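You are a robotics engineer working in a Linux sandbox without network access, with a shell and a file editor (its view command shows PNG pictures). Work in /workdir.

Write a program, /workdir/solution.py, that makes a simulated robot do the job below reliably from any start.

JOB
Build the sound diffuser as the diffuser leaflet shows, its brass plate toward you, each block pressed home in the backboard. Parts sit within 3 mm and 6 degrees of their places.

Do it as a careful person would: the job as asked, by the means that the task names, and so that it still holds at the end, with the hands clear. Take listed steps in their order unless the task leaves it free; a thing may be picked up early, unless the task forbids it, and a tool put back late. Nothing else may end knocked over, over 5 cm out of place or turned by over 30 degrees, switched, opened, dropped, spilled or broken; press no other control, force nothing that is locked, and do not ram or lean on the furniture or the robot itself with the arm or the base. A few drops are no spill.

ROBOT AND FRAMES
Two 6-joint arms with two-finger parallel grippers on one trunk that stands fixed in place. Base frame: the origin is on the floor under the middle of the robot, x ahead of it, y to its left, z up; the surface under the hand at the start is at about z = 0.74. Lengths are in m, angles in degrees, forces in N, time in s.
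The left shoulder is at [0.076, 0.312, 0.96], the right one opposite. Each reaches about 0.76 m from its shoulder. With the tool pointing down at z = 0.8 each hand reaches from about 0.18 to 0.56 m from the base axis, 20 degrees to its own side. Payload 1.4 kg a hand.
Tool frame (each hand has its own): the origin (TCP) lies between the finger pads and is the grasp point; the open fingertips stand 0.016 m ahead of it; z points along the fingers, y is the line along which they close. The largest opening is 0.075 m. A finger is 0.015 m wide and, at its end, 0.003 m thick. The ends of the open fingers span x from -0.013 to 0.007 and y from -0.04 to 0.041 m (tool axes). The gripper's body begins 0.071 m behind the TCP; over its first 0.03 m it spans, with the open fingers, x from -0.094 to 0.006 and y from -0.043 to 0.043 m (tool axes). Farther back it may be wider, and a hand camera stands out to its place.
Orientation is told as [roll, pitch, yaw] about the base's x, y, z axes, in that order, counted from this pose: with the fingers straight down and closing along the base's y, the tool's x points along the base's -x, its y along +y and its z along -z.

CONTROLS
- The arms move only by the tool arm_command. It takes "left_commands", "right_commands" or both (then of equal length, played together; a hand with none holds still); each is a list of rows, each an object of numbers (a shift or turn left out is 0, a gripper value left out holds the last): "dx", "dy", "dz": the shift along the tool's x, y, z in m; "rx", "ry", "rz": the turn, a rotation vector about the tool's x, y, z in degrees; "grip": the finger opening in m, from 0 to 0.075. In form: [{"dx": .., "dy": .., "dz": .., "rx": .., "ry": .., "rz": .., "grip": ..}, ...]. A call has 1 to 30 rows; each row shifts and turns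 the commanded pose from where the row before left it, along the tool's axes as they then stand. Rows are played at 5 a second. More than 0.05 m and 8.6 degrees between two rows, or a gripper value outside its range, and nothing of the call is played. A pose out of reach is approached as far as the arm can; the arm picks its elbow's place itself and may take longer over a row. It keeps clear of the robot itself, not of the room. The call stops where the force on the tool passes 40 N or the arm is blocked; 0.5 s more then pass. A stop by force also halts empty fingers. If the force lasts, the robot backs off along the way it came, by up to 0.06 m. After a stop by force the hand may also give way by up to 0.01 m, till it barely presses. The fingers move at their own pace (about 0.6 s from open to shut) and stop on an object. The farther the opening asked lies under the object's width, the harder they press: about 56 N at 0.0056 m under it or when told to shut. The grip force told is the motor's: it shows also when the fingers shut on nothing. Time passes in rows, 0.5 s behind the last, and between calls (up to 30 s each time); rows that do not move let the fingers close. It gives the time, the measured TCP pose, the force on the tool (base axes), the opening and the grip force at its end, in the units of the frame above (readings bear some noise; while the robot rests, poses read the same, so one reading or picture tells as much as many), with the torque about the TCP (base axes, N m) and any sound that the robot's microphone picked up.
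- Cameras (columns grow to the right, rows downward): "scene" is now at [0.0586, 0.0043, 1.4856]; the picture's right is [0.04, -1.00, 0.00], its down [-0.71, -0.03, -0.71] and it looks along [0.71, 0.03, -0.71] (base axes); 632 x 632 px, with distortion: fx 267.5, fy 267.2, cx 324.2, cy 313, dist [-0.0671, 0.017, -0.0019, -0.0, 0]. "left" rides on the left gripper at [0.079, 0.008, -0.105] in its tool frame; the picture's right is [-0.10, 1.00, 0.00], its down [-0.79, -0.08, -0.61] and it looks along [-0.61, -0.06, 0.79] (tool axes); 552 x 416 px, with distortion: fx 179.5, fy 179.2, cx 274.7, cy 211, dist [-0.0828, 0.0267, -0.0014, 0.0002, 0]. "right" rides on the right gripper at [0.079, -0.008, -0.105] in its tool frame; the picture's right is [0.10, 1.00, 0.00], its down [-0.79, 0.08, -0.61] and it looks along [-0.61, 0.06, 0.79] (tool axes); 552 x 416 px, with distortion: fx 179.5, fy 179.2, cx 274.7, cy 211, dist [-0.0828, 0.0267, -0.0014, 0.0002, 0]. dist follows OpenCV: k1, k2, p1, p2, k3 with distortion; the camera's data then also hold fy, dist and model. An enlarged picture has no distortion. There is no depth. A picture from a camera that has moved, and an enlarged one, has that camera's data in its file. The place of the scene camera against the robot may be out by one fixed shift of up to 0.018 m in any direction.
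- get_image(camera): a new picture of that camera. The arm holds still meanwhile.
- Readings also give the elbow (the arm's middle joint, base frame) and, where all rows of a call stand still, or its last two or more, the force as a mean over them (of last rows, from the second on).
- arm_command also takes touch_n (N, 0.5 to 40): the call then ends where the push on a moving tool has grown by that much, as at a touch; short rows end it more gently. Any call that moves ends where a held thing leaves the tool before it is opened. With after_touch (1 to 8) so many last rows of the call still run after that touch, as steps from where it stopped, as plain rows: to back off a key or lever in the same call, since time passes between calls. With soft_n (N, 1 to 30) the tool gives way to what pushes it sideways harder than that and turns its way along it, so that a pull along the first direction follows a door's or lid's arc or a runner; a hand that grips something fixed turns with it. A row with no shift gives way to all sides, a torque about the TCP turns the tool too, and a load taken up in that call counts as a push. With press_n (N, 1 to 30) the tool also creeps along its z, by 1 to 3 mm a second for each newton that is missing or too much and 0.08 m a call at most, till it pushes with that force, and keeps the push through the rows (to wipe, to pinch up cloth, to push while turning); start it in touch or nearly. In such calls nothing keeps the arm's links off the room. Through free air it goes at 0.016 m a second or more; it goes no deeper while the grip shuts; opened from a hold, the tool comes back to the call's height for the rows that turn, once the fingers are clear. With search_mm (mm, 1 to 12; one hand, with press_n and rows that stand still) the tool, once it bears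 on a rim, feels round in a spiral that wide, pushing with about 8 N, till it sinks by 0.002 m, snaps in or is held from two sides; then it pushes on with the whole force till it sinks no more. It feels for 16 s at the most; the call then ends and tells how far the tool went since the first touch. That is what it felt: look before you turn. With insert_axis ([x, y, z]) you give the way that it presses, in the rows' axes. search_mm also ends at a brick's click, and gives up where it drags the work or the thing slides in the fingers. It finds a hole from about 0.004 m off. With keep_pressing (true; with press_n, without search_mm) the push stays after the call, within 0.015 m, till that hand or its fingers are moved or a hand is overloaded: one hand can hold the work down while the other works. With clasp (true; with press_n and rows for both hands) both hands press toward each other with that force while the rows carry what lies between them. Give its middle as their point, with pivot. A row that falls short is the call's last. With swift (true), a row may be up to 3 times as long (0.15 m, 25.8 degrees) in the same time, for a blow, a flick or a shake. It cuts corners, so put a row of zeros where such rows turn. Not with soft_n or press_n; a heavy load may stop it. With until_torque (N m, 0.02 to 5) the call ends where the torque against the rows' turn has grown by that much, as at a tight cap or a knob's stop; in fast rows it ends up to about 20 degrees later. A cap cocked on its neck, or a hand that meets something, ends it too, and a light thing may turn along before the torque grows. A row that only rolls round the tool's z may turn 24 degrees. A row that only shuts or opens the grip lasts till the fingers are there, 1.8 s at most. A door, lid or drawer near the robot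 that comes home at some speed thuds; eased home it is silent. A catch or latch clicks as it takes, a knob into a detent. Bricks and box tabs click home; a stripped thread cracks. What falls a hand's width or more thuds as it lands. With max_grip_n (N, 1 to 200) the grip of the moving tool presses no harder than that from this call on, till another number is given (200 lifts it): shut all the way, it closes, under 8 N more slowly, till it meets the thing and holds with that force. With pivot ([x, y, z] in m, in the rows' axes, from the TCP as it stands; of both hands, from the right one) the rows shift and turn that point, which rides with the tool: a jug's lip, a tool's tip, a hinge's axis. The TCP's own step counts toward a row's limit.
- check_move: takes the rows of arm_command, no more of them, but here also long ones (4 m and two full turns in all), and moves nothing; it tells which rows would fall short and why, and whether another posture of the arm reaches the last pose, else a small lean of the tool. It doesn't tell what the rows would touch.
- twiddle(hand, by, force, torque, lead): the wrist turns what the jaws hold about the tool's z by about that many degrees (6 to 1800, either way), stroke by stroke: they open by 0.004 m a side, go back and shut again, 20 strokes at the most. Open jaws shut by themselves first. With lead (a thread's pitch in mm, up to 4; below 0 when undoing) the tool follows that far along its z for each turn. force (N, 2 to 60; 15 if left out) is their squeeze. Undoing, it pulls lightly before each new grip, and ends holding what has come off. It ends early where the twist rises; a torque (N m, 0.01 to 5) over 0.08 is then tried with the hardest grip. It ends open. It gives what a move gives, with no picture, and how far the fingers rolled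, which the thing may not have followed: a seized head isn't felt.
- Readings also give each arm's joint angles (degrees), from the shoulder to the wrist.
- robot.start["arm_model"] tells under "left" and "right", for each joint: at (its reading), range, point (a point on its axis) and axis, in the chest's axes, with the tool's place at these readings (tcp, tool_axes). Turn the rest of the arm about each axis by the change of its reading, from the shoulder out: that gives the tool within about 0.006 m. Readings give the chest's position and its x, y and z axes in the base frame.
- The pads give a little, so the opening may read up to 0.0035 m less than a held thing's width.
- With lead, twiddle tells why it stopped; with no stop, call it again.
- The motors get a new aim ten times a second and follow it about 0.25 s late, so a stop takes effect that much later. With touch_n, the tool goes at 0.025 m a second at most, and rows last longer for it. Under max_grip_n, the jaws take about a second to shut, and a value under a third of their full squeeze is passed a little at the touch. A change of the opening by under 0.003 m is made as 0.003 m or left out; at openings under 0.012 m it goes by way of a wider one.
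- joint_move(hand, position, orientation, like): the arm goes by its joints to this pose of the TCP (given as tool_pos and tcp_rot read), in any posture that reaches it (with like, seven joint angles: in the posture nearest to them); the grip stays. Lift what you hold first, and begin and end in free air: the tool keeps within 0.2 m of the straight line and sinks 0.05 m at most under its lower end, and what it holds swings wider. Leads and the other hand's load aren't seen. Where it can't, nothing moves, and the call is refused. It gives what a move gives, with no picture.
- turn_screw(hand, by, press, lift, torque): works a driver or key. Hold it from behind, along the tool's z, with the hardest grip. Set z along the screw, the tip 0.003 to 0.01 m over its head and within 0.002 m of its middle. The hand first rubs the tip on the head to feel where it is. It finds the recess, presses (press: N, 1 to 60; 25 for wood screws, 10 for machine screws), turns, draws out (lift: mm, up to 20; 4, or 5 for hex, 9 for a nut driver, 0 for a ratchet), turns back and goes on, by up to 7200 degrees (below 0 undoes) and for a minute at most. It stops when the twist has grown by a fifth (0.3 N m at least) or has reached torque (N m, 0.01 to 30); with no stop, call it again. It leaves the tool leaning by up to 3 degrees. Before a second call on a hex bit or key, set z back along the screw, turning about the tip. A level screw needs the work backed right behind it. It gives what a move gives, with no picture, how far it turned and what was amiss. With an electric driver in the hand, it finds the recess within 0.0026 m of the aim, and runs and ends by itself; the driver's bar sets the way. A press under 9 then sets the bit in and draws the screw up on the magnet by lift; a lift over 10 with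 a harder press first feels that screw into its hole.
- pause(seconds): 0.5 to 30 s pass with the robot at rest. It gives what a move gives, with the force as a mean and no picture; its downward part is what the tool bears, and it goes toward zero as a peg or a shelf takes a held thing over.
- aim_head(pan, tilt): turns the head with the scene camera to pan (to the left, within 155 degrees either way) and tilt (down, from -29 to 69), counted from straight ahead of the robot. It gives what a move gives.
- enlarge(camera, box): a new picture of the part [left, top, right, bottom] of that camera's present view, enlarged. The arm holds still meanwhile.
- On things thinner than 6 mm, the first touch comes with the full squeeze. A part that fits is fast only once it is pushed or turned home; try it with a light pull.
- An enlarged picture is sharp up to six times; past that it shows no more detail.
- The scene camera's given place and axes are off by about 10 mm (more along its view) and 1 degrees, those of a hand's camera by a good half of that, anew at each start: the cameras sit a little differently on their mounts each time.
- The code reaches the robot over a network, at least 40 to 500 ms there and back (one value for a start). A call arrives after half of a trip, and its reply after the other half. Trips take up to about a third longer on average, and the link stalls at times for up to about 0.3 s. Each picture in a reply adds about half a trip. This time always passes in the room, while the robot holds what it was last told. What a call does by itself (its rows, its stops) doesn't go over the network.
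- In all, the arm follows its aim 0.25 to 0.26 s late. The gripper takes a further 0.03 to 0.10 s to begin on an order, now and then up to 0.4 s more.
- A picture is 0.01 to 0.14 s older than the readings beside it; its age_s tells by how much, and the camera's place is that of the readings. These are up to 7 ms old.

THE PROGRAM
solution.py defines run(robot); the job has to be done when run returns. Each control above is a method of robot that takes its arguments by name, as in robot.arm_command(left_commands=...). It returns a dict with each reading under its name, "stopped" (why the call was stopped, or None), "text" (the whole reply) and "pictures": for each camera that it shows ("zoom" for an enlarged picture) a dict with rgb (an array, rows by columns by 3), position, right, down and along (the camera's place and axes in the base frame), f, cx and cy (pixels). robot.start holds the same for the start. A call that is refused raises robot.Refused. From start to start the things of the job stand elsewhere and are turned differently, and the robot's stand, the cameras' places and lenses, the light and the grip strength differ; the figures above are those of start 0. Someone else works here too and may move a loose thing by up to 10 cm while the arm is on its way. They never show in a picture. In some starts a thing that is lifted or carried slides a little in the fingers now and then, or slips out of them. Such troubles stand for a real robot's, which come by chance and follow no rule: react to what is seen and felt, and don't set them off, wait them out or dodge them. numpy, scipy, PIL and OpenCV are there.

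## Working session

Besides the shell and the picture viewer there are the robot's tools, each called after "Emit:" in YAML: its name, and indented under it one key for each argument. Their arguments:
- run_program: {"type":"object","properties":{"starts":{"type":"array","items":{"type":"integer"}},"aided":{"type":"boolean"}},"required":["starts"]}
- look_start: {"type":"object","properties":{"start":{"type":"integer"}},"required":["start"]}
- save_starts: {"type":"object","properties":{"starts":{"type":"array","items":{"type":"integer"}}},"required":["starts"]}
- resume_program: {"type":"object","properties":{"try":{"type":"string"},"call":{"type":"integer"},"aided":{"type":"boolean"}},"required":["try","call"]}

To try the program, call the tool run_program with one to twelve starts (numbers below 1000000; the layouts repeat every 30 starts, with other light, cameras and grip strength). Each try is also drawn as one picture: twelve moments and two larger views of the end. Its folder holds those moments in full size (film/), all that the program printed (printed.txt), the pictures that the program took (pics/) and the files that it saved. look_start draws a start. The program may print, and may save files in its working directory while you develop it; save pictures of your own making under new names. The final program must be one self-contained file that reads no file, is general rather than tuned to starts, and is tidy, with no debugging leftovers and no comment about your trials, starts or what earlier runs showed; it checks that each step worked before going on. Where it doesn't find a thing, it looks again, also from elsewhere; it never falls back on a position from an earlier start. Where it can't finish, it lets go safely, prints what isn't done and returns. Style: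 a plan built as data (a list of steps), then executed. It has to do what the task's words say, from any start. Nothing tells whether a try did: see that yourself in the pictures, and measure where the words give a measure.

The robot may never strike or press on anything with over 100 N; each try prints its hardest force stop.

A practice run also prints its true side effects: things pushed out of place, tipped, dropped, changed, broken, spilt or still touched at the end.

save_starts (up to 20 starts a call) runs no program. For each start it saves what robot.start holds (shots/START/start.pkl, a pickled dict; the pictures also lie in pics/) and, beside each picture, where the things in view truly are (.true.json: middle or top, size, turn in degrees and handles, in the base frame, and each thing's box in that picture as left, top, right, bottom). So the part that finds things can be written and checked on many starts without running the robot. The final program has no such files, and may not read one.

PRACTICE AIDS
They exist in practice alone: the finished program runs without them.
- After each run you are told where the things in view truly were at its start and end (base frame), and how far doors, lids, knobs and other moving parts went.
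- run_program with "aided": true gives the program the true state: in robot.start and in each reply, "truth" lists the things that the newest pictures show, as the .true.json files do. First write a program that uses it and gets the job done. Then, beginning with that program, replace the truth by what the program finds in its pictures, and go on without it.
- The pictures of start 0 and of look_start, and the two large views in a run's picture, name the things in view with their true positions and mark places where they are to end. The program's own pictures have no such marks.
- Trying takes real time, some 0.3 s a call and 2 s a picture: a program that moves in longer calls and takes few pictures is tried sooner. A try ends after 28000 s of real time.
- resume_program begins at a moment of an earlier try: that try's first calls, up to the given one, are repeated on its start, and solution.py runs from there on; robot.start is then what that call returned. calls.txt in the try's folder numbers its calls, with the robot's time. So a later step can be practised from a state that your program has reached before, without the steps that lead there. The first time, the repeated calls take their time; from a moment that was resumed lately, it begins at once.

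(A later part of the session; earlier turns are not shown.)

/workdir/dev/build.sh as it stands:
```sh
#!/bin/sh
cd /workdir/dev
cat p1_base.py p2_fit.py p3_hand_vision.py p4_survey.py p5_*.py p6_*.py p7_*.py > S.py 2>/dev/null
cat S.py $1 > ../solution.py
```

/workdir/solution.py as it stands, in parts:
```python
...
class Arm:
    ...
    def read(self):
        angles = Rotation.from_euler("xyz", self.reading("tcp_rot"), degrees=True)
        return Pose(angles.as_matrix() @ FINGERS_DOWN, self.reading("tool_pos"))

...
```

```bash
cd /workdir/dev; cat p7_a_scene.py p7_b_planner.py
```

```text
# ---------------------------------------------------------------- what is where

WORK_MIDDLE = np.array([0.55, 0.0, FLOOR_Z])
# Ever wider searches for a hand's true pose: a shift along x, the most swing, the rolls, how many poses to fit,
# and the support that ends the search.
HAND_SEARCHES = [(0, 2.5, (0,), 1, 0.66)] + [(shift, 11, (-6, -3, 0, 3, 6), 3, 0.8) for shift in (0, -0.022, 0.022)]


class Scene:
    """The design and the things on the table, as the cameras have shown them."""

    def __init__(self, link):
        self.head, self.arms = Head(link), link.arms
        self.design, self.board, self.tray, self.leaflet, self.loose = {}, None, None, None, []
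        self.reference = None

    def bodies(self, without=None):
        return [body for body in [self.board, self.tray] + self.loose if body and body is not without]

    def obstacles(self, without=None):
        fixed = [ROBOT_BODY, self.leaflet] if self.leaflet else [ROBOT_BODY]
        return fixed + [box for body in self.bodies(without) for box in body.boxes()]

    def having(self, blocks):
        """The scene as it would be with just these loose blocks."""
        scene = copy.copy(self)
        scene.loose = blocks
        return scene

    def lacking(self):
        """How many blocks of each kind the design needs beyond those that are seated, held or found."""
        known = list(self.board.seated.values()) + [block.kind for block in self.loose]
        known += [arm.held.kind for arm in self.arms if arm.held]
        return Counter(self.design.values()) - Counter(known)

    def read_leaflet(self):
        for pan, tilt in ((0, 55), (25, 45), (-25, 45)):
            self.head.aim(pan, tilt)
            view = self.head.view(WORK_MIDDLE @ turn(-np.radians(pan) * Z), 0.62)
            found = read_plan_view(view)
            if found:
                foot = view.ground_point(found[1][2:].mean(axis=0), TABLE_Z + 0.02)
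                closer = read_plan_view(self.head.view(foot + 0.04 * Z, 0.16))
                if closer and closer[0] == found[0]:
                    self.design = closer[0]
                    self.leaflet = Box(upright(*foot, 0), np.array([0, -0.1, -0.02]), np.array([0.1, 0.3, 0.25]))
                    return self.head.aim(0, 55) if pan else None
        raise Trouble("the leaflet's view from above was not found")

    def find_board(self, view):
        board = Board(IDENTITY, self.design)
        board.seated = self.board.seated if self.board else {}
        searches = [(WORK_MIDDLE + (BOARD[2] + 0.001) * Z, (0.2, 0.3), np.radians(yaws))
                    for yaws in (range(-12, 13, 4), range(-44, 45, 4))]
        if self.board:
            searches.insert(0, (self.board.pose.p, 0.012, [self.board.pose.yaw]))
        for middle, reach, yaws in searches:
            pose_search(view, board, [], [upright(*middle, yaw) for yaw in yaws], grid(reach, 0.004))
            rig = view.rig
            if support_of(fit(view, FIXED if self.board else spread(0, 0.012, 0, 0), [(board, spread(0.01, 0, 0, 2))],
                              lambda: solids_of([board]), narrowing(3))) > 0.6:
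                self.board = board
                return
            view.rig = rig
        raise Trouble("the backboard was not found with its plate toward the robot")

    def find_tray(self, view):
        """Finds the tray round the backboard; the two together also tell how the head camera sits."""
        self.tray = Tray(IDENTITY)
        poses = [upright(*self.board.pose.p[:2], FLOOR_Z, self.board.pose.yaw + yaw) for yaw in np.radians(range(-12, 13))]
        pose_search(view, self.tray, solids_of([self.board]), poses, grid((0.1, 0.26), 0.004))
        bodies = self.bodies()
        fit(view, spread(0.01, 0.012, 1, 0), [(body, spread(0.02, 0, 0, 3)) for body in bodies],
            lambda: solids_of(bodies), narrowing(3))
        self.head.note_sighting(view)

    def hands(self):
        """The solids of the grippers and of what they hold."""
        return ([solid for arm in self.arms for solid in gripper_solids(arm.tool, arm.gap)]
                + solids_of([arm.load() for arm in self.arms if arm.held]))

    def near_tray(self, points):
        area = Box(self.tray.pose, np.array([-0.4, -0.5, -1]), np.array([0.15, 0.5, 1]))
        return (area.distance(points) < 0) & (self.leaflet.distance(points) > 0.015)

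    def in_sockets(self, kind):
        """The ways in which a block of the kind could stand in a free socket."""
        return [Block(kind, self.board.seat(cell).shifted(height * Z)) for cell in self.design
                if cell not in self.board.seated for height in (0.001, 0.005, 0.009)]

    def find_loose(self, views, attitudes=ATTITUDES, like=None):
        """Adds the lacking blocks that the views show, or only one that is about where the given block was."""
        def within(points):
            return self.near_tray(points) & (np.linalg.norm(points - like.middle, axis=-1) < 0.07 if like else True)

        found = True
        while found and self.lacking():
            wanted, candidates = Counter([like.kind]) if like else self.lacking(), []
            for view in views:
                search = Search(view, self.bodies(), self.hands(), self.reference)
                blocks = [search.near(like)] if like else []
                for kind, count in wanted.items():
                    blocks += [*search.candidates(kind, attitudes, within, 20 + 4 * count), *self.in_sockets(kind)]
                candidates += [(block, search) for block in blocks]
            found = best_blocks(candidates, wanted, self.obstacles())
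            self.loose += found
            if like:
                break

    def still_there(self, view, block):
        """Whether the head's picture shows the block where it was, or cannot tell."""
        around, twin = solids_of(self.bodies(without=block)) + self.hands(), Block(block.kind, block.pose)
        (count, support), = fit(view, FIXED, [(twin, spread(0.003, 0, 0, 3))], lambda: around + solids_of([twin]),
                                narrowing(2))
        return not block.doubted and (count < 8 or support > 0.65)

    def survey(self):
        """Finds the backboard and the loose blocks, with both hands out of the head's view."""
        view = self.head.view(WORK_MIDDLE, 0.62)
        self.find_board(view)
        if not self.tray:
            self.find_tray(view)
            self.reference = board_colour(view, self.board, solids_of(self.bodies()))
            self.find_loose([view], UPRIGHT)
            for block in self.loose:
                block.examined = True
        else:
            self.loose = [block for block in self.loose if self.still_there(view, block)]
        for back in (0, 0.24):
            if self.lacking():
                self.find_loose([self.head.view(self.tray.pose.apply([-back, aside, 0]), 0.32) for aside in (0.24, -0.24)])

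    def check_diffuser(self):
        view = self.head.view(self.board.pose.p + 0.03 * Z, 0.2)
        self.find_board(view)
        blocks = self.board.blocks()
        for (row, column), block in zip(self.board.seated, blocks):
            edges = edge_agreement(view, block, solids_of(other for other in blocks if other is not block))
            if len(edges) >= 10 and edges.mean() < 0.35:
                raise Trouble(f"the {block.name} of row {row + 1}, column {column + 1} does not show in its place")

    def seen_by_hand(self, arm, view):
        """All that can hide an edge from the hand's camera."""
        held = [arm.load(view.rig)] if arm.held else []
        return solids_of([self.board] + self.loose + held) + gripper_solids(view.rig, arm.gap)

    def match(self, arm, view, wide):
        """Moves the view's rig and the loose blocks to where the picture shows them; tells how each body agrees."""
        bodies, solids = [self.board] + self.loose, functools.partial(self.seen_by_hand, arm, view)
        starts, guess = [body.pose for body in bodies], view.rig
        movers = [(self.board, FIXED)] + [
            (block, spread(0.002, 0, 0, 1.5) if is_flat(block.pose.R) else spread(0.003, 0.003, 3, 3))
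            for block in self.loose]
        tries = []
        for shift, reach, rolls, count, enough in HAND_SEARCHES[wide:]:
            view.rig = guess.shifted(shift * X)
            for rig in swing_search(view, bodies, solids(), reach, rolls)[:count]:
                view.rig = rig
                results = fit(view, spread(0.012, 0.012, 3, 3), movers, solids, narrowing(10))
                tries.append((support_of(results), view.rig, [body.pose for body in bodies], results))
                for body, pose in zip(bodies, starts):
                    body.pose = pose
            support, view.rig, poses, results = max(tries, key=lambda entry: entry[0])
            if support > enough:
                break
        if support < 0.5:
            view.rig = guess
            raise Trouble(f"the {arm.hand} hand's picture does not show the things where they were")
        results = dict(zip(bodies, results))
        for body, pose in zip(bodies, poses):
            if results[body][1] > 0.55:
                body.pose = pose
            elif results[body][0] >= 10 and body is not self.board:
                results[body] = max(results[body], look_nearby(view, body, solids), key=lambda result: result[1])
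        return results

    def place_hand(self, arm, view, target, wide):
        """Matches the hand's picture, and makes sure that the target and all that shows well are where they were."""
        for wide in (False, True)[wide:]:
            astray = [body for body, (count, support) in self.match(arm, view, wide).items()
                      if (count >= 10 and support < 0.45 if body is target else count >= 20 and support < 0.35
                          and not body.doubted)]
            if not astray:
                return
        astray[0].doubted = True
        raise Trouble(f"the {astray[0].name} is not where it was")

    def check_load(self, arm, view):
        """Corrects how the block lies in the fingers."""
        around = solids_of([self.board] + self.loose) + gripper_solids(view.rig, arm.gap)
        pose, support = locate_held(view, arm.held, around)
        arm.held.doubted = support < 0.4
        if support > 0.5:
            arm.held.pose = pose

    def look(self, arm, target=None, wide=False):
        """Corrects the tool's pose, the things near it and the held block from a picture of the hand's camera."""
        view = arm.view()
        solids = self.seen_by_hand(arm, view)
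        if target or sum(len(edge_points(view, body, solids)) for body in [self.board] + self.loose) > 60:
            self.place_hand(arm, view, target, wide)
            arm.note_sighting(view.rig)
        if arm.held:
            self.check_load(arm, view)
        return view

    def examine(self, arm, block):
        """Finds the block anew with the hand's camera, which shows better than the head's how it lies."""
        self.loose.remove(block)
        count = len(self.loose)
        self.find_loose([self.look(arm)], like=block)
        if len(self.loose) == count:
            self.loose.append(block)
        self.loose[-1].examined, self.loose[-1].put_down = True, block.put_down


# ---------------------------------------------------------------- choosing blocks, hands and grips

STANDING = [turn(np.radians(yaw) * Z) for yaw in range(0, 360, 30)]
LYING = [turn(yaw * Z) @ turn(pitch * Y) for yaw in (0, np.pi) for pitch in (-np.pi / 2, np.pi / 2)]
# What it costs to move a block that is in the way, or to lay one down before it can be stood up.
DETOUR = 8.0
# The point, in the tool's axes, about which the hand's camera sees a whole block clear of the fingers.
IN_FULL_VIEW = np.array([0.016, 0, 0.15])


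@dataclass
class Take:
    """How an arm is to take a block: the block's pose with the chosen sides along y, and the tool's pose in that.

    The block goes to its socket, or else to a free spot on the table about as far to the left as near says.
    """
    arm: Arm
    block: Block
    pose: Pose
    grip: Pose
    cost: float
    opening: float = OPEN
    near: float = None

    @property
    def tool(self):
        return self.pose @ self.grip


@dataclass
class Place:
    """Where a block is to be let go, and how it will then rest."""
    release: Pose
    rest: Pose
    cost: float


def cheapest(options):
    return min(filter(None, options), key=lambda option: option.cost, default=None)


class Planner:
    def __init__(self, scene, failures=None):
        self.scene, self.arms, self.failures = scene, scene.arms, [] if failures is None else failures

    def alone(self, block):
        return Planner(self.scene.having([block]), self.failures)

    def failure_cost(self, tool):
        """What it costs that taking a block has failed before with the tool at about this pose."""
        return 10 * sum(np.linalg.norm(failed.twist_to(tool) / np.repeat([0.025, 0.25], 3)) < 1
                        for failed in self.failures)

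    def way_is_open(self, arm, block, grip, start, goal):
        """Whether the arm can carry the block in that grip from the one pose to the other."""
        points = np.vstack([gripper_points(SIDE, arm.side), block_points(Block(block.kind, grip.inverse()))])
        way = route(start @ grip, goal @ grip, points, Relief(self.scene.obstacles(block), CLEAR + 0.005))
        return np.isfinite(arm.strain(way)).all()

    def viewpoint(self, block):
        """The arm, and the pose of its tool, whose camera shows the whole block with the least in the way."""
        solids, points = solids_of(self.scene.bodies(without=block)), block_points(block)
        tools = [leaning(block.middle, tilt, np.radians(yaw)) @ Pose(np.eye(3), -IN_FULL_VIEW)
                 for tilt in (10, 25, 40) for yaw in range(-60, 61, 30)]
        tools = [tool.shifted(max(OVER_ALL - tool.p[2], 0) * Z) for tool in tools
                 if Relief([ROBOT_BODY], CLEAR).lift(tool.apply(gripper_points(WIDE_OPEN, 0))) < 0]
        options = [(strain + awkwardness(tool) + 20 * hidden((tool @ arm.mount).p, points, solids).mean(), arm, tool)
                   for arm in self.arms for tool, strain in zip(tools, arm.strain(tools))]
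        return min(options, key=lambda option: option[0])[1:]

    # ------------------------------------------------------------ to the socket

    def take_for(self, kind, cell):
        """The way to take a standing block for the cell, such that the other cells of this kind can be served too."""
        scene, board = self.scene, self.scene.board
        cells = [other for other, wanted in scene.design.items() if wanted == kind and other not in board.seated]
        blocks = [block for block in scene.loose if block.kind == kind and block.standing]
        blocks = [block for block in blocks if board.bears(block)][:1] or blocks
        if not blocks or overlaps(Block(kind, board.seat(cell)), scene.obstacles(without=blocks[0])):
            return None
        grips, grip_costs = top_grips(kind)
        room = Room(scene.obstacles(without=blocks[0] if len(blocks) == 1 else None))
        place = np.array([room.costs(arm, kind, [(board.seat(other), grip) for other in cells for grip in grips])
                          for arm in self.arms]).reshape(2, len(cells), 1, 1, len(grips))
        pick = np.zeros((2, 1, len(blocks), 4, len(grips)))
        for k, block in enumerate(blocks):
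            room = Room(scene.obstacles(without=block))
            pairs = list(itertools.product([quarter_turns(block.pose, count) for count in range(4)], grips))
            extra = [4 * pose.yaw ** 2 + self.failure_cost(pose @ grip) for pose, grip in pairs]
            for a, arm in enumerate(self.arms):
                pick[a, 0, k] = (room.costs(arm, kind, pairs) + extra).reshape(4, -1)
        costs = place + pick + grip_costs
        rows, columns = linear_sum_assignment(np.minimum(costs.min(axis=(0, 3, 4)), 100))
        matched = np.arange(len(blocks)) == dict(zip(rows, columns)).get(cells.index(cell))
        own = costs[:, cells.index(cell)]
        for flat in np.argsort(own + 50 * ~matched[:, None, None], axis=None)[:np.isfinite(own).sum()]:
            a, k, count, g = np.unravel_index(flat, own.shape)
            pose = quarter_turns(blocks[k].pose, count)
            if self.way_is_open(self.arms[a], blocks[k], grips[g], pose, board.seat(cell)):
                return Take(self.arms[a], blocks[k], pose, grips[g], own[a, k, count, g])
        return None

    def grip_serves(self, arm, cell):
        """Whether the block, as it now lies in the fingers, can be brought home in the cell."""
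        grip = arm.held.pose.inverse()
        tool = self.scene.board.seat(cell) @ grip
        return (arm.held.kind == self.scene.design[cell] and not arm.held.doubted and slant(tool) < MOST_SLANT + 4
                and grip.p[2] < arm.held.height + 0.008 and arm.reaches([tool, tool.shifted(0.04 * Z)])
                and Relief(self.scene.obstacles(), -0.002).lift(tool.apply(gripper_points(SIDE, arm.side))) <= 0)

    # ------------------------------------------------------------ to the table

    def takes(self, block, near):
        """The ways to take a block, however it lies.

        Where there is no room to come square to the block, the hand comes askew, and shutting it turns the block.
        """
        room, others = Room(self.scene.obstacles()), self.scene.obstacles(without=block)
        grips = list(zip(*side_grips(block.kind)))
        approaches = [(0, Z, OPEN + 0.004, 0), (0, Z, WIDE_OPEN, 1.5)]
        for way in (-1, 1):
            approaches += [(15 * way, block.pose.R[:, 2], OPEN + 0.004, 6), (20 * way, Z, WIDE_OPEN, 9)]
        for skew, axis, opening, extra in approaches:
            options = []
            for count, (grip, cost) in itertools.product(range(4), grips):
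                pose = quarter_turns(block.pose, count)
                tool = (pose @ grip).nudged(np.r_[0, 0, 0, np.radians(skew) * axis])
                if slant(tool) < MOST_SLANT and not (skew and overlaps(Block(block.kind, tool @ grip.inverse()), others)):
                    options.append((pose, pose.inverse() @ tool, cost + extra + awkwardness(tool) + self.failure_cost(tool)))
            for arm in self.arms:
                costs = room.costs(arm, block.kind, [option[:2] for option in options], opening)
                yield from (Take(arm, block, pose, grip, cost + more, opening, near)
                            for (pose, grip, cost), more in zip(options, costs) if np.isfinite(more))

    def ways_down(self, arm, tool, held, ways):
        """Those of the ways to rest that a block in this hold can be let go in, with all their costs but the spot's."""
        points, grip = gripper_points(OPEN + 0.008, arm.side), held.inverse()
        return [Place(release, rest, cost + awkwardness(there) + 0.5 * np.sum(tool.twist_to(there)[3:] ** 2))
                for rest, release, cost in ways for there in [release @ grip]
                if slant(there) < MOST_SLANT + 20 and there.p[2] + (points @ there.R[2]).min() > 0.003]

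    def places(self, arm, block, tool, held, ways, near):
        """Places for a block in that hold on the free table in front of the tray, the best first."""
        others = [box for other in self.scene.loose if other is not block for box in other.boxes()]
        spots = [spot for spot in self.scene.tray.pose.apply(grid((0, 0.5), 0.06) - [TRAY[0] / 2 + 0.06, 0, TRAY[2]])
                 if abs(spot[1]) < 0.47 and all(box.distance(spot + 0.02 * Z) > 0.05 for box in others)]
        places = sorted((Place(way.release.shifted(spot), way.rest.shifted(spot), way.cost + 12 * abs(spot[1] - near))
                         for way in self.ways_down(arm, tool, held, ways) for spot in spots),
                        key=lambda place: place.cost)[:200]
        costs = Room(self.scene.obstacles(without=block)).costs(
            arm, block.kind, [(place.release, held.inverse()) for place in places], OPEN + 0.008)
        costs += [place.cost for place in places]
        best = {}
        for k in np.argsort(costs)[:np.isfinite(costs).sum()]:
            best.setdefault((*places[k].rest.p.round(3), *places[k].rest.R[:, 2].round(1)), k)
        for k in list(best.values())[:12]:
            if self.way_is_open(arm, block, held.inverse(), tool @ held, places[k].release):
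                yield replace(places[k], cost=costs[k])

    def cost_to_stand(self, kind, rest, near):
        """What it would cost to stand up a block that has been laid down like this."""
        block = Block(kind, rest)
        block.put_down = True
        take = Planner(self.scene.having(self.scene.loose + [block]), self.failures).take_to_move(block, near)
        return take.cost if take else 100

    def place_for(self, arm, near):
        """Where to put the held block: standing if that can be done, else lying, else just as it is held."""
        block, as_held = arm.load(), [attitude @ arm.load().pose.R for attitude in STANDING]
        for attitudes in (STANDING, LYING, as_held):
            ways = ways_to_rest(block.kind, attitudes)
            places = self.places(arm, block, arm.tool, arm.held.pose, ways, 0.2 * arm.side if attitudes is LYING else near)
            if attitudes is LYING:
                places = [replace(place, cost=place.cost + self.cost_to_stand(block.kind, place.rest, near))
                          for place in places]
            place = cheapest(places)
            if place:
                return place
        raise Trouble(f"there is no place to put the {block.name} down")

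    def take_to_move(self, block, near):
        """The way to take the block so as to stand it up in the open, or to lay it where that can be done next."""
        takes, best = list(self.takes(block, near)), None
        for attitudes, extra in ((STANDING, 0), (LYING, DETOUR))[:1 if block.standing or block.put_down else 2]:
            ways = list(ways_to_rest(block.kind, attitudes))
            holds = [(take, squared_up(take.grip.inverse())) for take in sorted(takes, key=lambda take: take.cost)[:150]]
            bounds = [take.cost + extra + min([way.cost for way in self.ways_down(take.arm, take.tool, held, ways)],
                                              default=np.inf) for take, held in holds]
            for k in np.argsort(bounds)[:20]:
                take, held = holds[k]
                if bounds[k] + 1 >= (best.cost if best else np.inf):
                    break
                place = next(self.places(take.arm, block, take.tool, held, ways, near), None)
                best = cheapest([best, place and replace(take, cost=take.cost + extra + place.cost)])
        return best

    # ------------------------------------------------------------ what comes first

    def hindrances(self, take, *poses):
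        """The loose blocks that would be in the open hand's way with the taken block at any of the poses."""
        points = np.vstack([(pose @ take.grip).apply(gripper_points(take.opening, take.arm.side)) for pose in poses])
        return [block for block in self.scene.loose
                if block is not take.block and Relief(block.boxes(), 0.003).lift(points) > 0]

    def take_to_clear(self, block, near=None, depth=2):
        """The way to move the block to the table, by default well out of the way; or first one that hems it in."""
        near = np.copysign(0.45, block.pose.p[1]) if near is None else near
        take = self.take_to_move(block, near)
        free = self.alone(block).take_to_move(block, near) if depth else None
        if free and not (take and take.cost < free.cost + DETOUR):
            first = cheapest(self.take_to_clear(other, None, depth - 1) for other in self.hindrances(free, free.pose))
            return cheapest([take, first])
        return take

    def next_take(self, kind, cell):
        """The block to take next: one for the cell, unless something has to be set right or out of the way first."""
        board, loose = self.scene.board, self.scene.loose
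        wanted, seat = [block for block in loose if block.kind == kind], board.seat(cell)
        for block in loose:
            if not block.standing if block in wanted else board.bears(block):
                first = self.take_to_clear(block, seat.p[1] if block in wanted else None)
                if first:
                    return first
        take, firsts = self.take_for(kind, cell), []
        for block in [take.block] if take else [block for block in wanted if block.standing]:
            free = self.alone(block).take_for(kind, cell)
            if take and not (free and take.cost > free.cost + DETOUR):
                return take
            firsts += [self.take_to_clear(other) for other in self.hindrances(free, free.pose, seat)] if free else []
            firsts += [] if block.put_down else [self.take_to_clear(block, seat.p[1])]
        return cheapest(firsts + [take])
```

```bash
cd /workdir/dev; cat p7_c_job.py; cat tail.py
```

```text
# ---------------------------------------------------------------- the job

TRIES = 12
STIR = np.array([[-3, 0, -5], [0, 3, -5], [3, 0, -5], [0, -3, -5], [-3, 0, -5], [0, 0, -3.0]])
PRESS_FORCES = (20, 25, 30)


class Job:
    def __init__(self, robot):
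        self.link = Link(robot)
        self.arms, self.scene = self.link.arms, Scene(self.link)
        self.planner = Planner(self.scene)
        self.pressed = Counter()

    @property
    def board(self):
        return self.scene.board

    # ------------------------------------------------------------ moving and looking about

    def travel(self, arm, goal, grip=None):
        """Takes the tool over everything to a pose above the goal, by the highest of the routes that it reaches."""
        if abs(goal.yaw - arm.tool.yaw) > np.radians(150):
            self.park(arm)
        points = gripper_points(round(max(arm.gap, grip or 0), 3), arm.side)
        if arm.held:
            points = np.vstack([points, block_points(arm.held)])
        relief = Relief(self.scene.obstacles(), CLEAR)
        for lowest, step in ((OVER_ALL, 0.04), (0.0, 0.025))[bool(arm.held):]:
            poses = route(arm.tool, goal, points, relief, lowest)
            if arm.reaches(poses[1:]) and np.isfinite(arm.strain(poses[-1:])).all():
                break
        if not arm.reaches(poses[-1:]):
            raise Trouble(f"the {arm.hand} hand has no way to {goal.p.round(3)}")
        if poses[0].p[2] > arm.tool.p[2] + 0.004:
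            arm.move(poses[0], step=0.025, rests=0)
        arm.forget_sighting()
        arm.move(*poses[1:], step=step, grip=grip)

    def park(self, arm):
        goal = leaning([0.30, 0.40 * arm.side, 1.0], 25)
        if np.linalg.norm(arm.tool.p - goal.p) > 0.03:
            self.travel(arm, goal)

    def park_other(self, arm):
        self.park(self.arms[arm is self.arms[0]])

    def clear_view(self):
        for arm in sorted(self.arms, key=lambda arm: abs(arm.tool.p[1])):
            self.park(arm)

    def calibrate(self, arm):
        """Finds how the camera sits on the hand and what the hand's readings are off by."""
        front = self.scene.tray.pose.p[0] - TRAY[0] / 2
        for back, aside in ((0.15, 0.22), (0.18, 0.28), (0.2, 0.16)):
            self.travel(arm, leaning([front - back, aside * arm.side, OVER_ALL], 0), grip=0.075)
            arm.mount = arm.given_mount
            mount = mount_from_fingertips(arm.view(TIP_BOX), arm.gap)
            if mount:
                arm.mount = mount
                self.travel(arm, leaning([front - 0.05, self.board.pose.p[1] + 0.17 * arm.side, OVER_ALL + 0.03], 10))
                self.scene.look(arm, target=self.board, wide=True)
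                return self.park(arm)
        raise Trouble(f"the {arm.hand} fingertips were not found in the hand's picture")

    def search_by_hand(self):
        """Looks with the hands' cameras, behind the backboard and beside it, for blocks that the head does not see."""
        for arm in self.arms:
            for ahead, aside, tilt, yaw in ((-0.02, 0.27, 15, -55), (-0.1, 0.3, 5, 0)):
                if self.scene.lacking() and not arm.held:
                    position = self.board.pose.apply([ahead, aside * arm.side, 0.19])
                    self.travel(arm, leaning(position, tilt, np.radians(yaw) * arm.side))
                    self.scene.find_loose([self.scene.look(arm)])
            self.park(arm)

    # ------------------------------------------------------------ taking a block and letting it go

    def examine_new_blocks(self):
        """Takes a close look at each block that has fallen or been moved."""
        for block in [block for block in self.scene.loose if not block.examined]:
            arm, tool = self.planner.viewpoint(block)
            self.park_other(arm)
            self.travel(arm, tool, grip=WIDE_OPEN)
            self.scene.examine(arm, block)

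    def pick(self, take):
        arm, block, grip = take.arm, take.block, take.grip
        block.pose = take.pose
        self.planner.failures.append(take.tool)
        clear = block.corners()[:, 2].max() - take.tool.p[2] + 0.026
        self.park_other(arm)
        self.travel(arm, take.tool.shifted((clear + 0.022) * Z), grip=take.opening)
        for height, step in ((clear, 0.02), (0.001, 0.01)):
            self.scene.look(arm, target=block)
            arm.move((block.pose @ grip).shifted(height * Z), step=step)
        goal, miss = block.pose @ grip, np.zeros(3)
        for _ in range(3):
            before, miss = miss, arm.tool.p - goal.p
            if abs(miss[2] - 0.0005) < 0.003 and np.abs(miss).max() < 0.004:
                break
            overshot = miss @ before < 0
            arm.move(goal.shifted(0.5 * overshot * miss), step=0.006)
        if np.linalg.norm(arm.tool.p - goal.p) < 0.008:
            arm.set_grip(0.0)
        if not arm.grips_block:
            block.doubted = True
            raise Trouble(f"the fingers did not get hold of the {block.name}")
        self.planner.failures.pop()
        self.scene.loose.remove(block)
        arm.held, self.link.snapped = Block(block.kind, squared_up(arm.tool.inverse() @ block.pose)), False

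    def release(self, arm, opening=OPEN):
        arm.held = None
        arm.set_grip(opening)

    def put_down(self, arm, near):
        """Puts the held block on a free spot of the table. If it has turned in the fingers, the place is chosen anew."""
        self.park_other(arm)
        for _ in range(3):
            place, before = self.planner.place_for(arm, near), arm.held.pose
            self.travel(arm, (place.release @ before.inverse()).shifted(0.025 * Z))
            self.scene.check_load(arm, arm.view())
            if np.all(np.abs(before.twist_to(arm.held.pose)) < np.repeat([0.004, np.radians(3)], 3)):
                break
        tool = place.release @ arm.held.pose.inverse()
        arm.move(tool.shifted(0.01 * Z), step=0.01)
        arm.move(tool.shifted(-0.003 * Z), step=0.004, free=False)
        block = Block(arm.held.kind, place.rest)
        block.put_down = True
        self.scene.loose.append(block)
        self.release(arm, OPEN + 0.008)

    def fetch(self, kind, cell):
        """Gives the arm that holds a block for the cell. First it sets right what has fallen or is in the way."""
        for arm in self.arms:
            if arm.held and self.planner.grip_serves(arm, cell):
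                return arm
            if arm.held:
                self.put_down(arm, self.board.seat(cell).p[1] if arm.held.kind == kind else 0.45 * arm.side)
        for _ in range(TRIES):
            self.examine_new_blocks()
            take = self.planner.next_take(kind, cell)
            if not take:
                break
            self.pick(take)
            if take.near is None:
                return take.arm
            self.put_down(take.arm, take.near)
        raise Trouble(f"no hand can bring any {kind} block to its socket")

    # ------------------------------------------------------------ seating a block

    def gates(self, cell):
        """The heights over the seat at which the block must be well aligned, each with the best offset there.

        These are the tops of the neighbours, and last the socket's rim. A push of the leaning tool drives the block
        outward, so the tenon is brought down on the near side of its socket.
        """
        tops = {}
        for step in ((1, 0), (-1, 0), (0, 1), (0, -1)):
            other = (cell[0] + step[0], cell[1] + step[1])
            if other in self.board.seated:
                tops[step] = HEIGHTS[self.board.seated[other]]
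        gates = [(top, 0.0012 * sum(np.r_[step, 0] for step in tops if tops[step] >= top) - 0.0005 * X)
                 for top in sorted(set(tops.values()), reverse=True)]
        return gates + [(TENON, -0.0013 * X)]

    def off_seat(self, arm, cell):
        return self.board.seat(cell).inverse().apply(arm.load().pose.p)

    def lower(self, arm, cell):
        """Brings the held block down between its neighbours until its tenon is in the socket."""
        def tool_for(offset):
            return self.board.seat(cell) @ Pose(np.eye(3), offset) @ arm.held.pose.inverse()

        if np.all(np.abs(self.off_seat(arm, cell)) < 0.005):
            return
        gates, tried = self.gates(cell), None
        self.park_other(arm)
        self.travel(arm, tool_for((gates[0][0] + 0.02) * Z))
        for _ in range(12 + 4 * len(gates)):
            if self.link.snapped:
                return
            self.scene.look(arm, target=self.board)
            here = self.off_seat(arm, cell)
            ahead = [(top, aside) for top, aside in gates if here[2] > top - (0.0045 if top == TENON else 0.003)]
            if not ahead:
                return
            if not self.planner.grip_serves(arm, cell):
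                raise Trouble(f"the {arm.held.name} has slid too far in the fingers")
            top, aside = ahead[0]
            if here[2] > top + 0.035:
                arm.move(tool_for(aside + (top + 0.022) * Z), step=0.015)
            elif here[2] > top + 0.010:
                arm.move(tool_for(aside + (top + 0.005) * Z), step=0.01)
            elif tried == top or np.abs(here - aside)[:2].max() > (0.003 if here[2] > top + 0.0015 else 0.002):
                arm.move(arm.tool.shifted((top + 0.016 - here[2]) * Z), step=0.01)
                arm.move(tool_for(aside + (top + 0.005) * Z), step=0.008)
                tried = None
            else:
                tried = top
                arm.move(tool_for(aside + (top - 0.008) * Z), step=0.004, free=False)
                if top == TENON and self.off_seat(arm, cell)[2] > top - 0.005:
                    arm.push(arm.load().pose.p, *STIR)
        raise Trouble(f"the {arm.held.name} did not go into its socket")

    def press(self, arm):
        """Pushes the block down, a little harder each time, until it is heard to snap home."""
        way = 0.12 * unit((arm.tool.p - arm.kinematics.points[0]) * [1, 1, 0]) - Z
        for force in PRESS_FORCES:
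            arm.push(arm.load().pose.p, *np.outer([force, force, force, 4], way), step=0.022, rests=0)
            if self.link.snapped:
                break
        arm.relax()

    def seat(self, kind, cell):
        """Seats a block. One that gives no snap is let go, found anew and pressed again; then it must be home."""
        if cell in self.board.seated:
            return
        arm = self.fetch(kind, cell)
        try:
            self.lower(arm, cell)
            self.press(arm)
            self.pressed[cell] += 1
        finally:
            if (self.link.snapped or self.pressed[cell] > 2) and np.abs(self.off_seat(arm, cell)[:2]).max() < 0.012:
                self.board.seated[cell] = kind
                self.release(arm)
        if arm.held:
            self.scene.loose.append(arm.load())
            self.scene.loose[-1].doubted = True
            self.release(arm)
            raise Trouble(f"the {kind} block did not snap home")

    # ------------------------------------------------------------ working through a plan

    def let_go_of_strays(self):
        """Opens each hand that has no proper hold of a block."""
        for arm in self.arms:
            if not arm.grips_block:
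                arm.held = None
            if not arm.held and (arm.gap < OPEN - 0.003 or arm.reading("finger_force") > 5):
                self.release(arm, np.clip(arm.gap + 0.012, OPEN, 0.075))

    def regroup(self):
        """After a trouble: draws back and looks at everything again."""
        self.let_go_of_strays()
        self.clear_view()
        if self.board:
            self.scene.survey()
            self.search_by_hand()

    def give_up(self):
        """Puts down what the hands hold and moves them clear, as far as that can be done."""
        for _ in range(3):
            try:
                self.let_go_of_strays()
                for arm in self.arms:
                    if arm.held:
                        self.put_down(arm, arm.tool.p[1])
                return self.clear_view()
            except Trouble as trouble:
                print(f"Let go: {trouble}")

    def work_through(self, steps):
        """Does the steps in their order, each until it works; gives those that are left undone."""
        for index, step in enumerate(steps):
            for attempt in range(TRIES):
                try:
                    if attempt:
                        self.regroup()
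                    step.action(*step.arguments)
                    break
                except Trouble as trouble:
                    print(f"{step.name}: {trouble}")
            else:
                return steps[index:]
        return []


@dataclass
class Step:
    name: str
    action: object
    arguments: tuple = ()


def preparation(job):
    return [Step("Move the hands out of view", job.clear_view),
            Step("Read the leaflet", job.scene.read_leaflet),
            Step("Find the backboard and the blocks", job.scene.survey),
            *(Step(f"Calibrate the {arm.hand} hand", job.calibrate, (arm,)) for arm in job.arms),
            Step("Look for hidden blocks", job.search_by_hand)]


def assembly(job):
    """The leaflet's steps: kind by kind from the shortest up, and within a kind from the back row forward."""
    design = job.scene.design
    return [*(Step(f"Seat the {kind} block of row {cell[0] + 1}, column {cell[1] + 1}", job.seat, (kind, cell))
              for kind in HEIGHTS for cell in sorted(design) if design[cell] == kind),
            Step("Move the hands clear", job.clear_view),
            Step("Check the diffuser", job.scene.check_diffuser)]


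def run(robot):
    job = Job(robot)
    undone = job.work_through(preparation(job))
    undone = undone + assembly(job) if undone else job.work_through(assembly(job))
    if undone:
        job.give_up()
        print("Not done:", "; ".join(step.name for step in undone))
    else:
        print("The diffuser is built.")


import pickle, time, traceback
_L = open('log.txt', 'w'); _P = []; _N = [0]; _T = [0.0]; _TRUTH = [None]
def _log(*a):
    _L.write(f'[{_N[0]:4d} {_T[0]:6.1f}] ' + ' '.join(str(np.round(x, 1)) if isinstance(x, np.ndarray) else str(x) for x in a) + '\n'); _L.flush()
_HOME = np.array([(.45,.22),(.61,-.29),(.53,-.215),(.51,.295),(.45,-.215),(.45,.145),(.53,.22),(.53,.145),(.51,-.365),(.45,-.29),(.61,.145),(.61,.22),(.61,-.215),(.53,-.29)])
_SEEN = []; _B = [np.array([.52, -.035])]
def _odd(truth):
    j = _JOB[0]
    for t in truth:
        c = np.array(t.get('centre', [9, 9, 9]))
        if 'backboard' in t['name'] and np.linalg.norm(c[:2] - _B[0]) > .003:
            _B[0] = c[:2]; _log('ODD', t['name'], t['centre'], t['yaw'])
        if 'block' not in t['name']: continue
        if np.linalg.norm(_HOME - c[:2], axis=1).min() < .002 and t['tilt'] < 3: continue
        if any(a.held and np.linalg.norm(a.read.p - c) < .075 and t['name'].startswith(a.held.kind) for a in j.arms): continue
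        if abs(c[0] - _B[0][0]) < .06 and abs(c[1] - _B[0][1]) < .1 and t['tilt'] < 3 and t['foot_top_z'][0] < .763: continue
        if any(np.linalg.norm(c - s) < .002 for s in _SEEN): continue
        _SEEN.append(c); _log('ODD', t['name'], t['centre'], 'yaw', t['yaw'], 'tilt', t['tilt'])
class _Rec:
    def __init__(s, r): s._r = r; s.start = r.start; s.Refused = r.Refused
    def __getattr__(s, name):
        def call(**kw):
            out = getattr(s._r, name)(**kw); _N[0] += 1; _T[0] = out.get('time_s', _T[0])
            if out.get('truth') and name == 'enlarge': _TRUTH[0] = out['truth']; _odd(out['truth'])
            heard = [l for l in out['text'].split('\n') if 'heard' in l]
            if 'out of reach' in out['text']: _log('   !! OUT OF REACH', [l for l in out['text'].split('\n') if 'out of reach' in l][0][:200])
            if heard or out.get('stopped'): _log('   !!', name, heard, (out.get('stopped') or '').replace(' (left hand)', '').replace(' (right hand)', '')[:60])
            return out
        return call
def _wrap(cls, name, before=None, after=None):
    f = getattr(cls, name)
    def g(*a, **k):
        if before: before(*a, **k)
        t = time.process_time()
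        r = f(*a, **k)
        if after: after(r, time.process_time() - t, *a, **k)
        return r
    setattr(cls, name, g)
_JOB = [None]
def _held(arm):
    if not arm.held: return ''
    j = _JOB[0].scene; b = arm.load(); loc = j.board.pose.inverse() @ b.pose
    off = min((loc.p - cell_offset(c) for c in j.design), key=lambda v: np.linalg.norm(v[:2]))
    return f'held off {np.round(off*1e3,1)} rot {np.round(np.degrees(turn_vector(loc.R)),1)} tcp-in-block {np.round(arm.held.pose.inverse().p*1e3,1)}'
_wrap(Arm, 'move', after=lambda r, dt, arm, *p, **k: _log('  move', arm.hand, len(p), 'to', p[-1].p * 1e3, 'miss', (arm.tool.p - p[-1].p) * 1e3, 'F', arm.reading('force'), 'gap', arm.gap, _held(arm)))
_wrap(Arm, 'push', after=lambda r, dt, arm, p, *f, **k: _log('  push', len(f), np.array(f[-1]), 'F', arm.reading('force'), 'T', arm.reading('ft_torque') * 10, _held(arm)))
_wrap(Arm, 'set_grip', after=lambda r, dt, arm, g: _log('  grip', g, arm.gap, arm.reading('finger_force'), 'F', arm.reading('force')))
_M = []
def _before_move(arm, *p, **k): arm._b = arm.angles
def _after_move(r, dt, arm, *p, **k):
    _M.append(dict(n=_N[0], hand=arm.hand, before=arm._b, after=arm.angles, aimed=arm.kinematics.inverse([arm.aim], arm.angles)[0][0], held=arm.held and arm.held.kind, count=len(p), miss=arm.tool.p - p[-1].p, **k))
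_wrap(Arm, 'move', _before_move, _after_move)
_R = [None]
_wrap(Scene, 'match', after=lambda r, dt, *a: _R.__setitem__(0, r))
_lh = locate_held
def locate_held(view, held, solids):
    pose, sup = _lh(view, held, solids); d = held.pose.twist_to(pose)
    if sup < .7 or np.linalg.norm(pose.inverse().p - held.pose.inverse().p) > .004 or np.linalg.norm(d[3:]) > .07: _log('    LOAD', round(sup, 2), 'tib change', (pose.inverse().p - held.pose.inverse().p) * 1e3, np.degrees(d[3:]))
    return pose, sup
def _after_look(r, dt, scene, arm, *a, **k):
    r, _R[0] = _R[0] or {}, None
    _log('  look', arm.hand, f'{dt:.1f}s sup {support_of(list(r.values())):.2f} n {sum(c for c,_ in r.values())} err', arm.error[:3] * 1e3, np.degrees(arm.error[3:]), 'low', [(b.name, c, round(s, 2)) for b, (c, s) in r.items() if c > 5 and s < .55], _held(arm))
_wrap(Scene, 'look', after=_after_look)
def _b(b): return (b.kind[0], *np.round(b.pose.p * 1e3).astype(int).tolist(), round(np.degrees(b.pose.yaw))) if b.pose.R[2, 2] > .999 else (b.kind[0], 'FALLEN', np.round(b.middle * 1e3).astype(int).tolist(), np.round(b.pose.R[:, 2], 2).tolist())
def _t(t): return f'yaw {np.degrees(t.yaw):.0f} slant {np.degrees(np.arccos(-t.R[2, 2])):.0f} z {np.round(t.R[:, 2], 2).tolist()}'
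def _take(r): return (r.arm.hand, _b(r.block), _t(r.pose @ r.grip), 'tib', r.grip.p * 1e3, 'open', r.opening, f'cost {r.cost:.1f}', 'near', r.near and round(r.near, 2)) if r else ('none',)
_wrap(Planner, 'next_take', after=lambda r, dt, job, *a: _log('choose', a, f'{dt:.1f}s', *_take(r)))
_wrap(Planner, 'place_for', after=lambda r, dt, job, arm, near: _log('place_for', f'{dt:.1f}s', _b(Block(arm.held.kind, r.rest)), _t(r.release @ arm.held.pose.inverse()), f'cost {r.cost:.1f}'))
_wrap(Scene, 'survey', after=lambda r, dt, s: _log('survey', f'{dt:.1f}s', 'board', s.board.pose.p * 1e3, round(np.degrees(s.board.pose.yaw), 1), [_b(b) for b in s.loose], 'lacking', dict(s.lacking())))
_wrap(Scene, 'examine', after=lambda r, dt, s, arm, b: _log('examine', f'{dt:.1f}s', _b(b), '->', _b(s.loose[-1]), 'KEPT' * (s.loose[-1] is b)))
_wrap(Scene, 'find_loose', before=lambda s, *a, **k: setattr(s, '_n', len(s.loose)), after=lambda r, dt, s, *a, **k: _log(' find_loose', f'{dt:.1f}s', [_b(b) for b in s.loose[s._n:]]))
_wrap(Job, 'put_down', after=lambda r, dt, j, *a: _log('put at', _b(j.scene.loose[-1])))
_ea = edge_agreement
def _check(scene):
    global edge_agreement
    def ea(view, block, solids):
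        e = _ea(view, block, solids); _log('  check', _b(block), len(e), round(float(e.mean()), 2) if len(e) else None); return e
    edge_agreement = ea
_wrap(Scene, 'check_diffuser', before=_check)
for _n in ('pick', 'lower', 'press', 'regroup', 'calibrate', 'put_down', 'drag', 'set_right', 'search_by_hand', 'give_up'):
    if hasattr(Job, _n): _wrap(Job, _n, before=lambda job, *a, _n=_n: _log(_n))
def _state():
    j = _JOB[0].scene
    return dict(n=_N[0], board=(j.board.pose.R, j.board.pose.p), tray=(j.tray.pose.R, j.tray.pose.p), seated=dict(j.board.seated), design=j.design, reference=j.reference, leaflet=j.leaflet.pose.p,
                loose=[(b.kind, b.pose.R, b.pose.p) for b in j.loose], truth=_TRUTH[0], head_error=j.head.error)
_view = Arm.view
def _view2(arm, box=HAND_BOX):
    view = _view(arm, box); read = arm.kinematics.pose(arm.angles)
    if box is not HAND_BOX: return view
    _P.append(dict(_state(), hand=arm.hand, f=view.f, centre=view.centre, read=(read.R, read.p), error=arm.error, mount=(arm.mount.R, arm.mount.p), gap=arm.gap,
                   held=arm.held and (arm.held.kind, arm.held.pose.R, arm.held.pose.p), rig=(view.rig.R, view.rig.p)))
    return view
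Arm.view = _view2
_wrap(Job, '__init__', after=lambda r, dt, job, robot: _JOB.__setitem__(0, job))
_print = print
def print(*a):
    _print(*a); _log('PRINT', *a)
_MAIN = [run]
def run(robot):
    try:
        _MAIN[0](_Rec(robot))
    except Exception:
        _log(traceback.format_exc()); raise
    finally:
        pickle.dump(_P, open('looks.pkl', 'wb')); pickle.dump(_M, open('moves.pkl', 'wb'))
```

```bash
cd /workdir/dev; ./build.sh tail.py; python3 -c "import ast;ast.parse(open('/workdir/solution.py').read())"; mkdir -p v029; cp p*.py v029/
```

```text
(no output)
```

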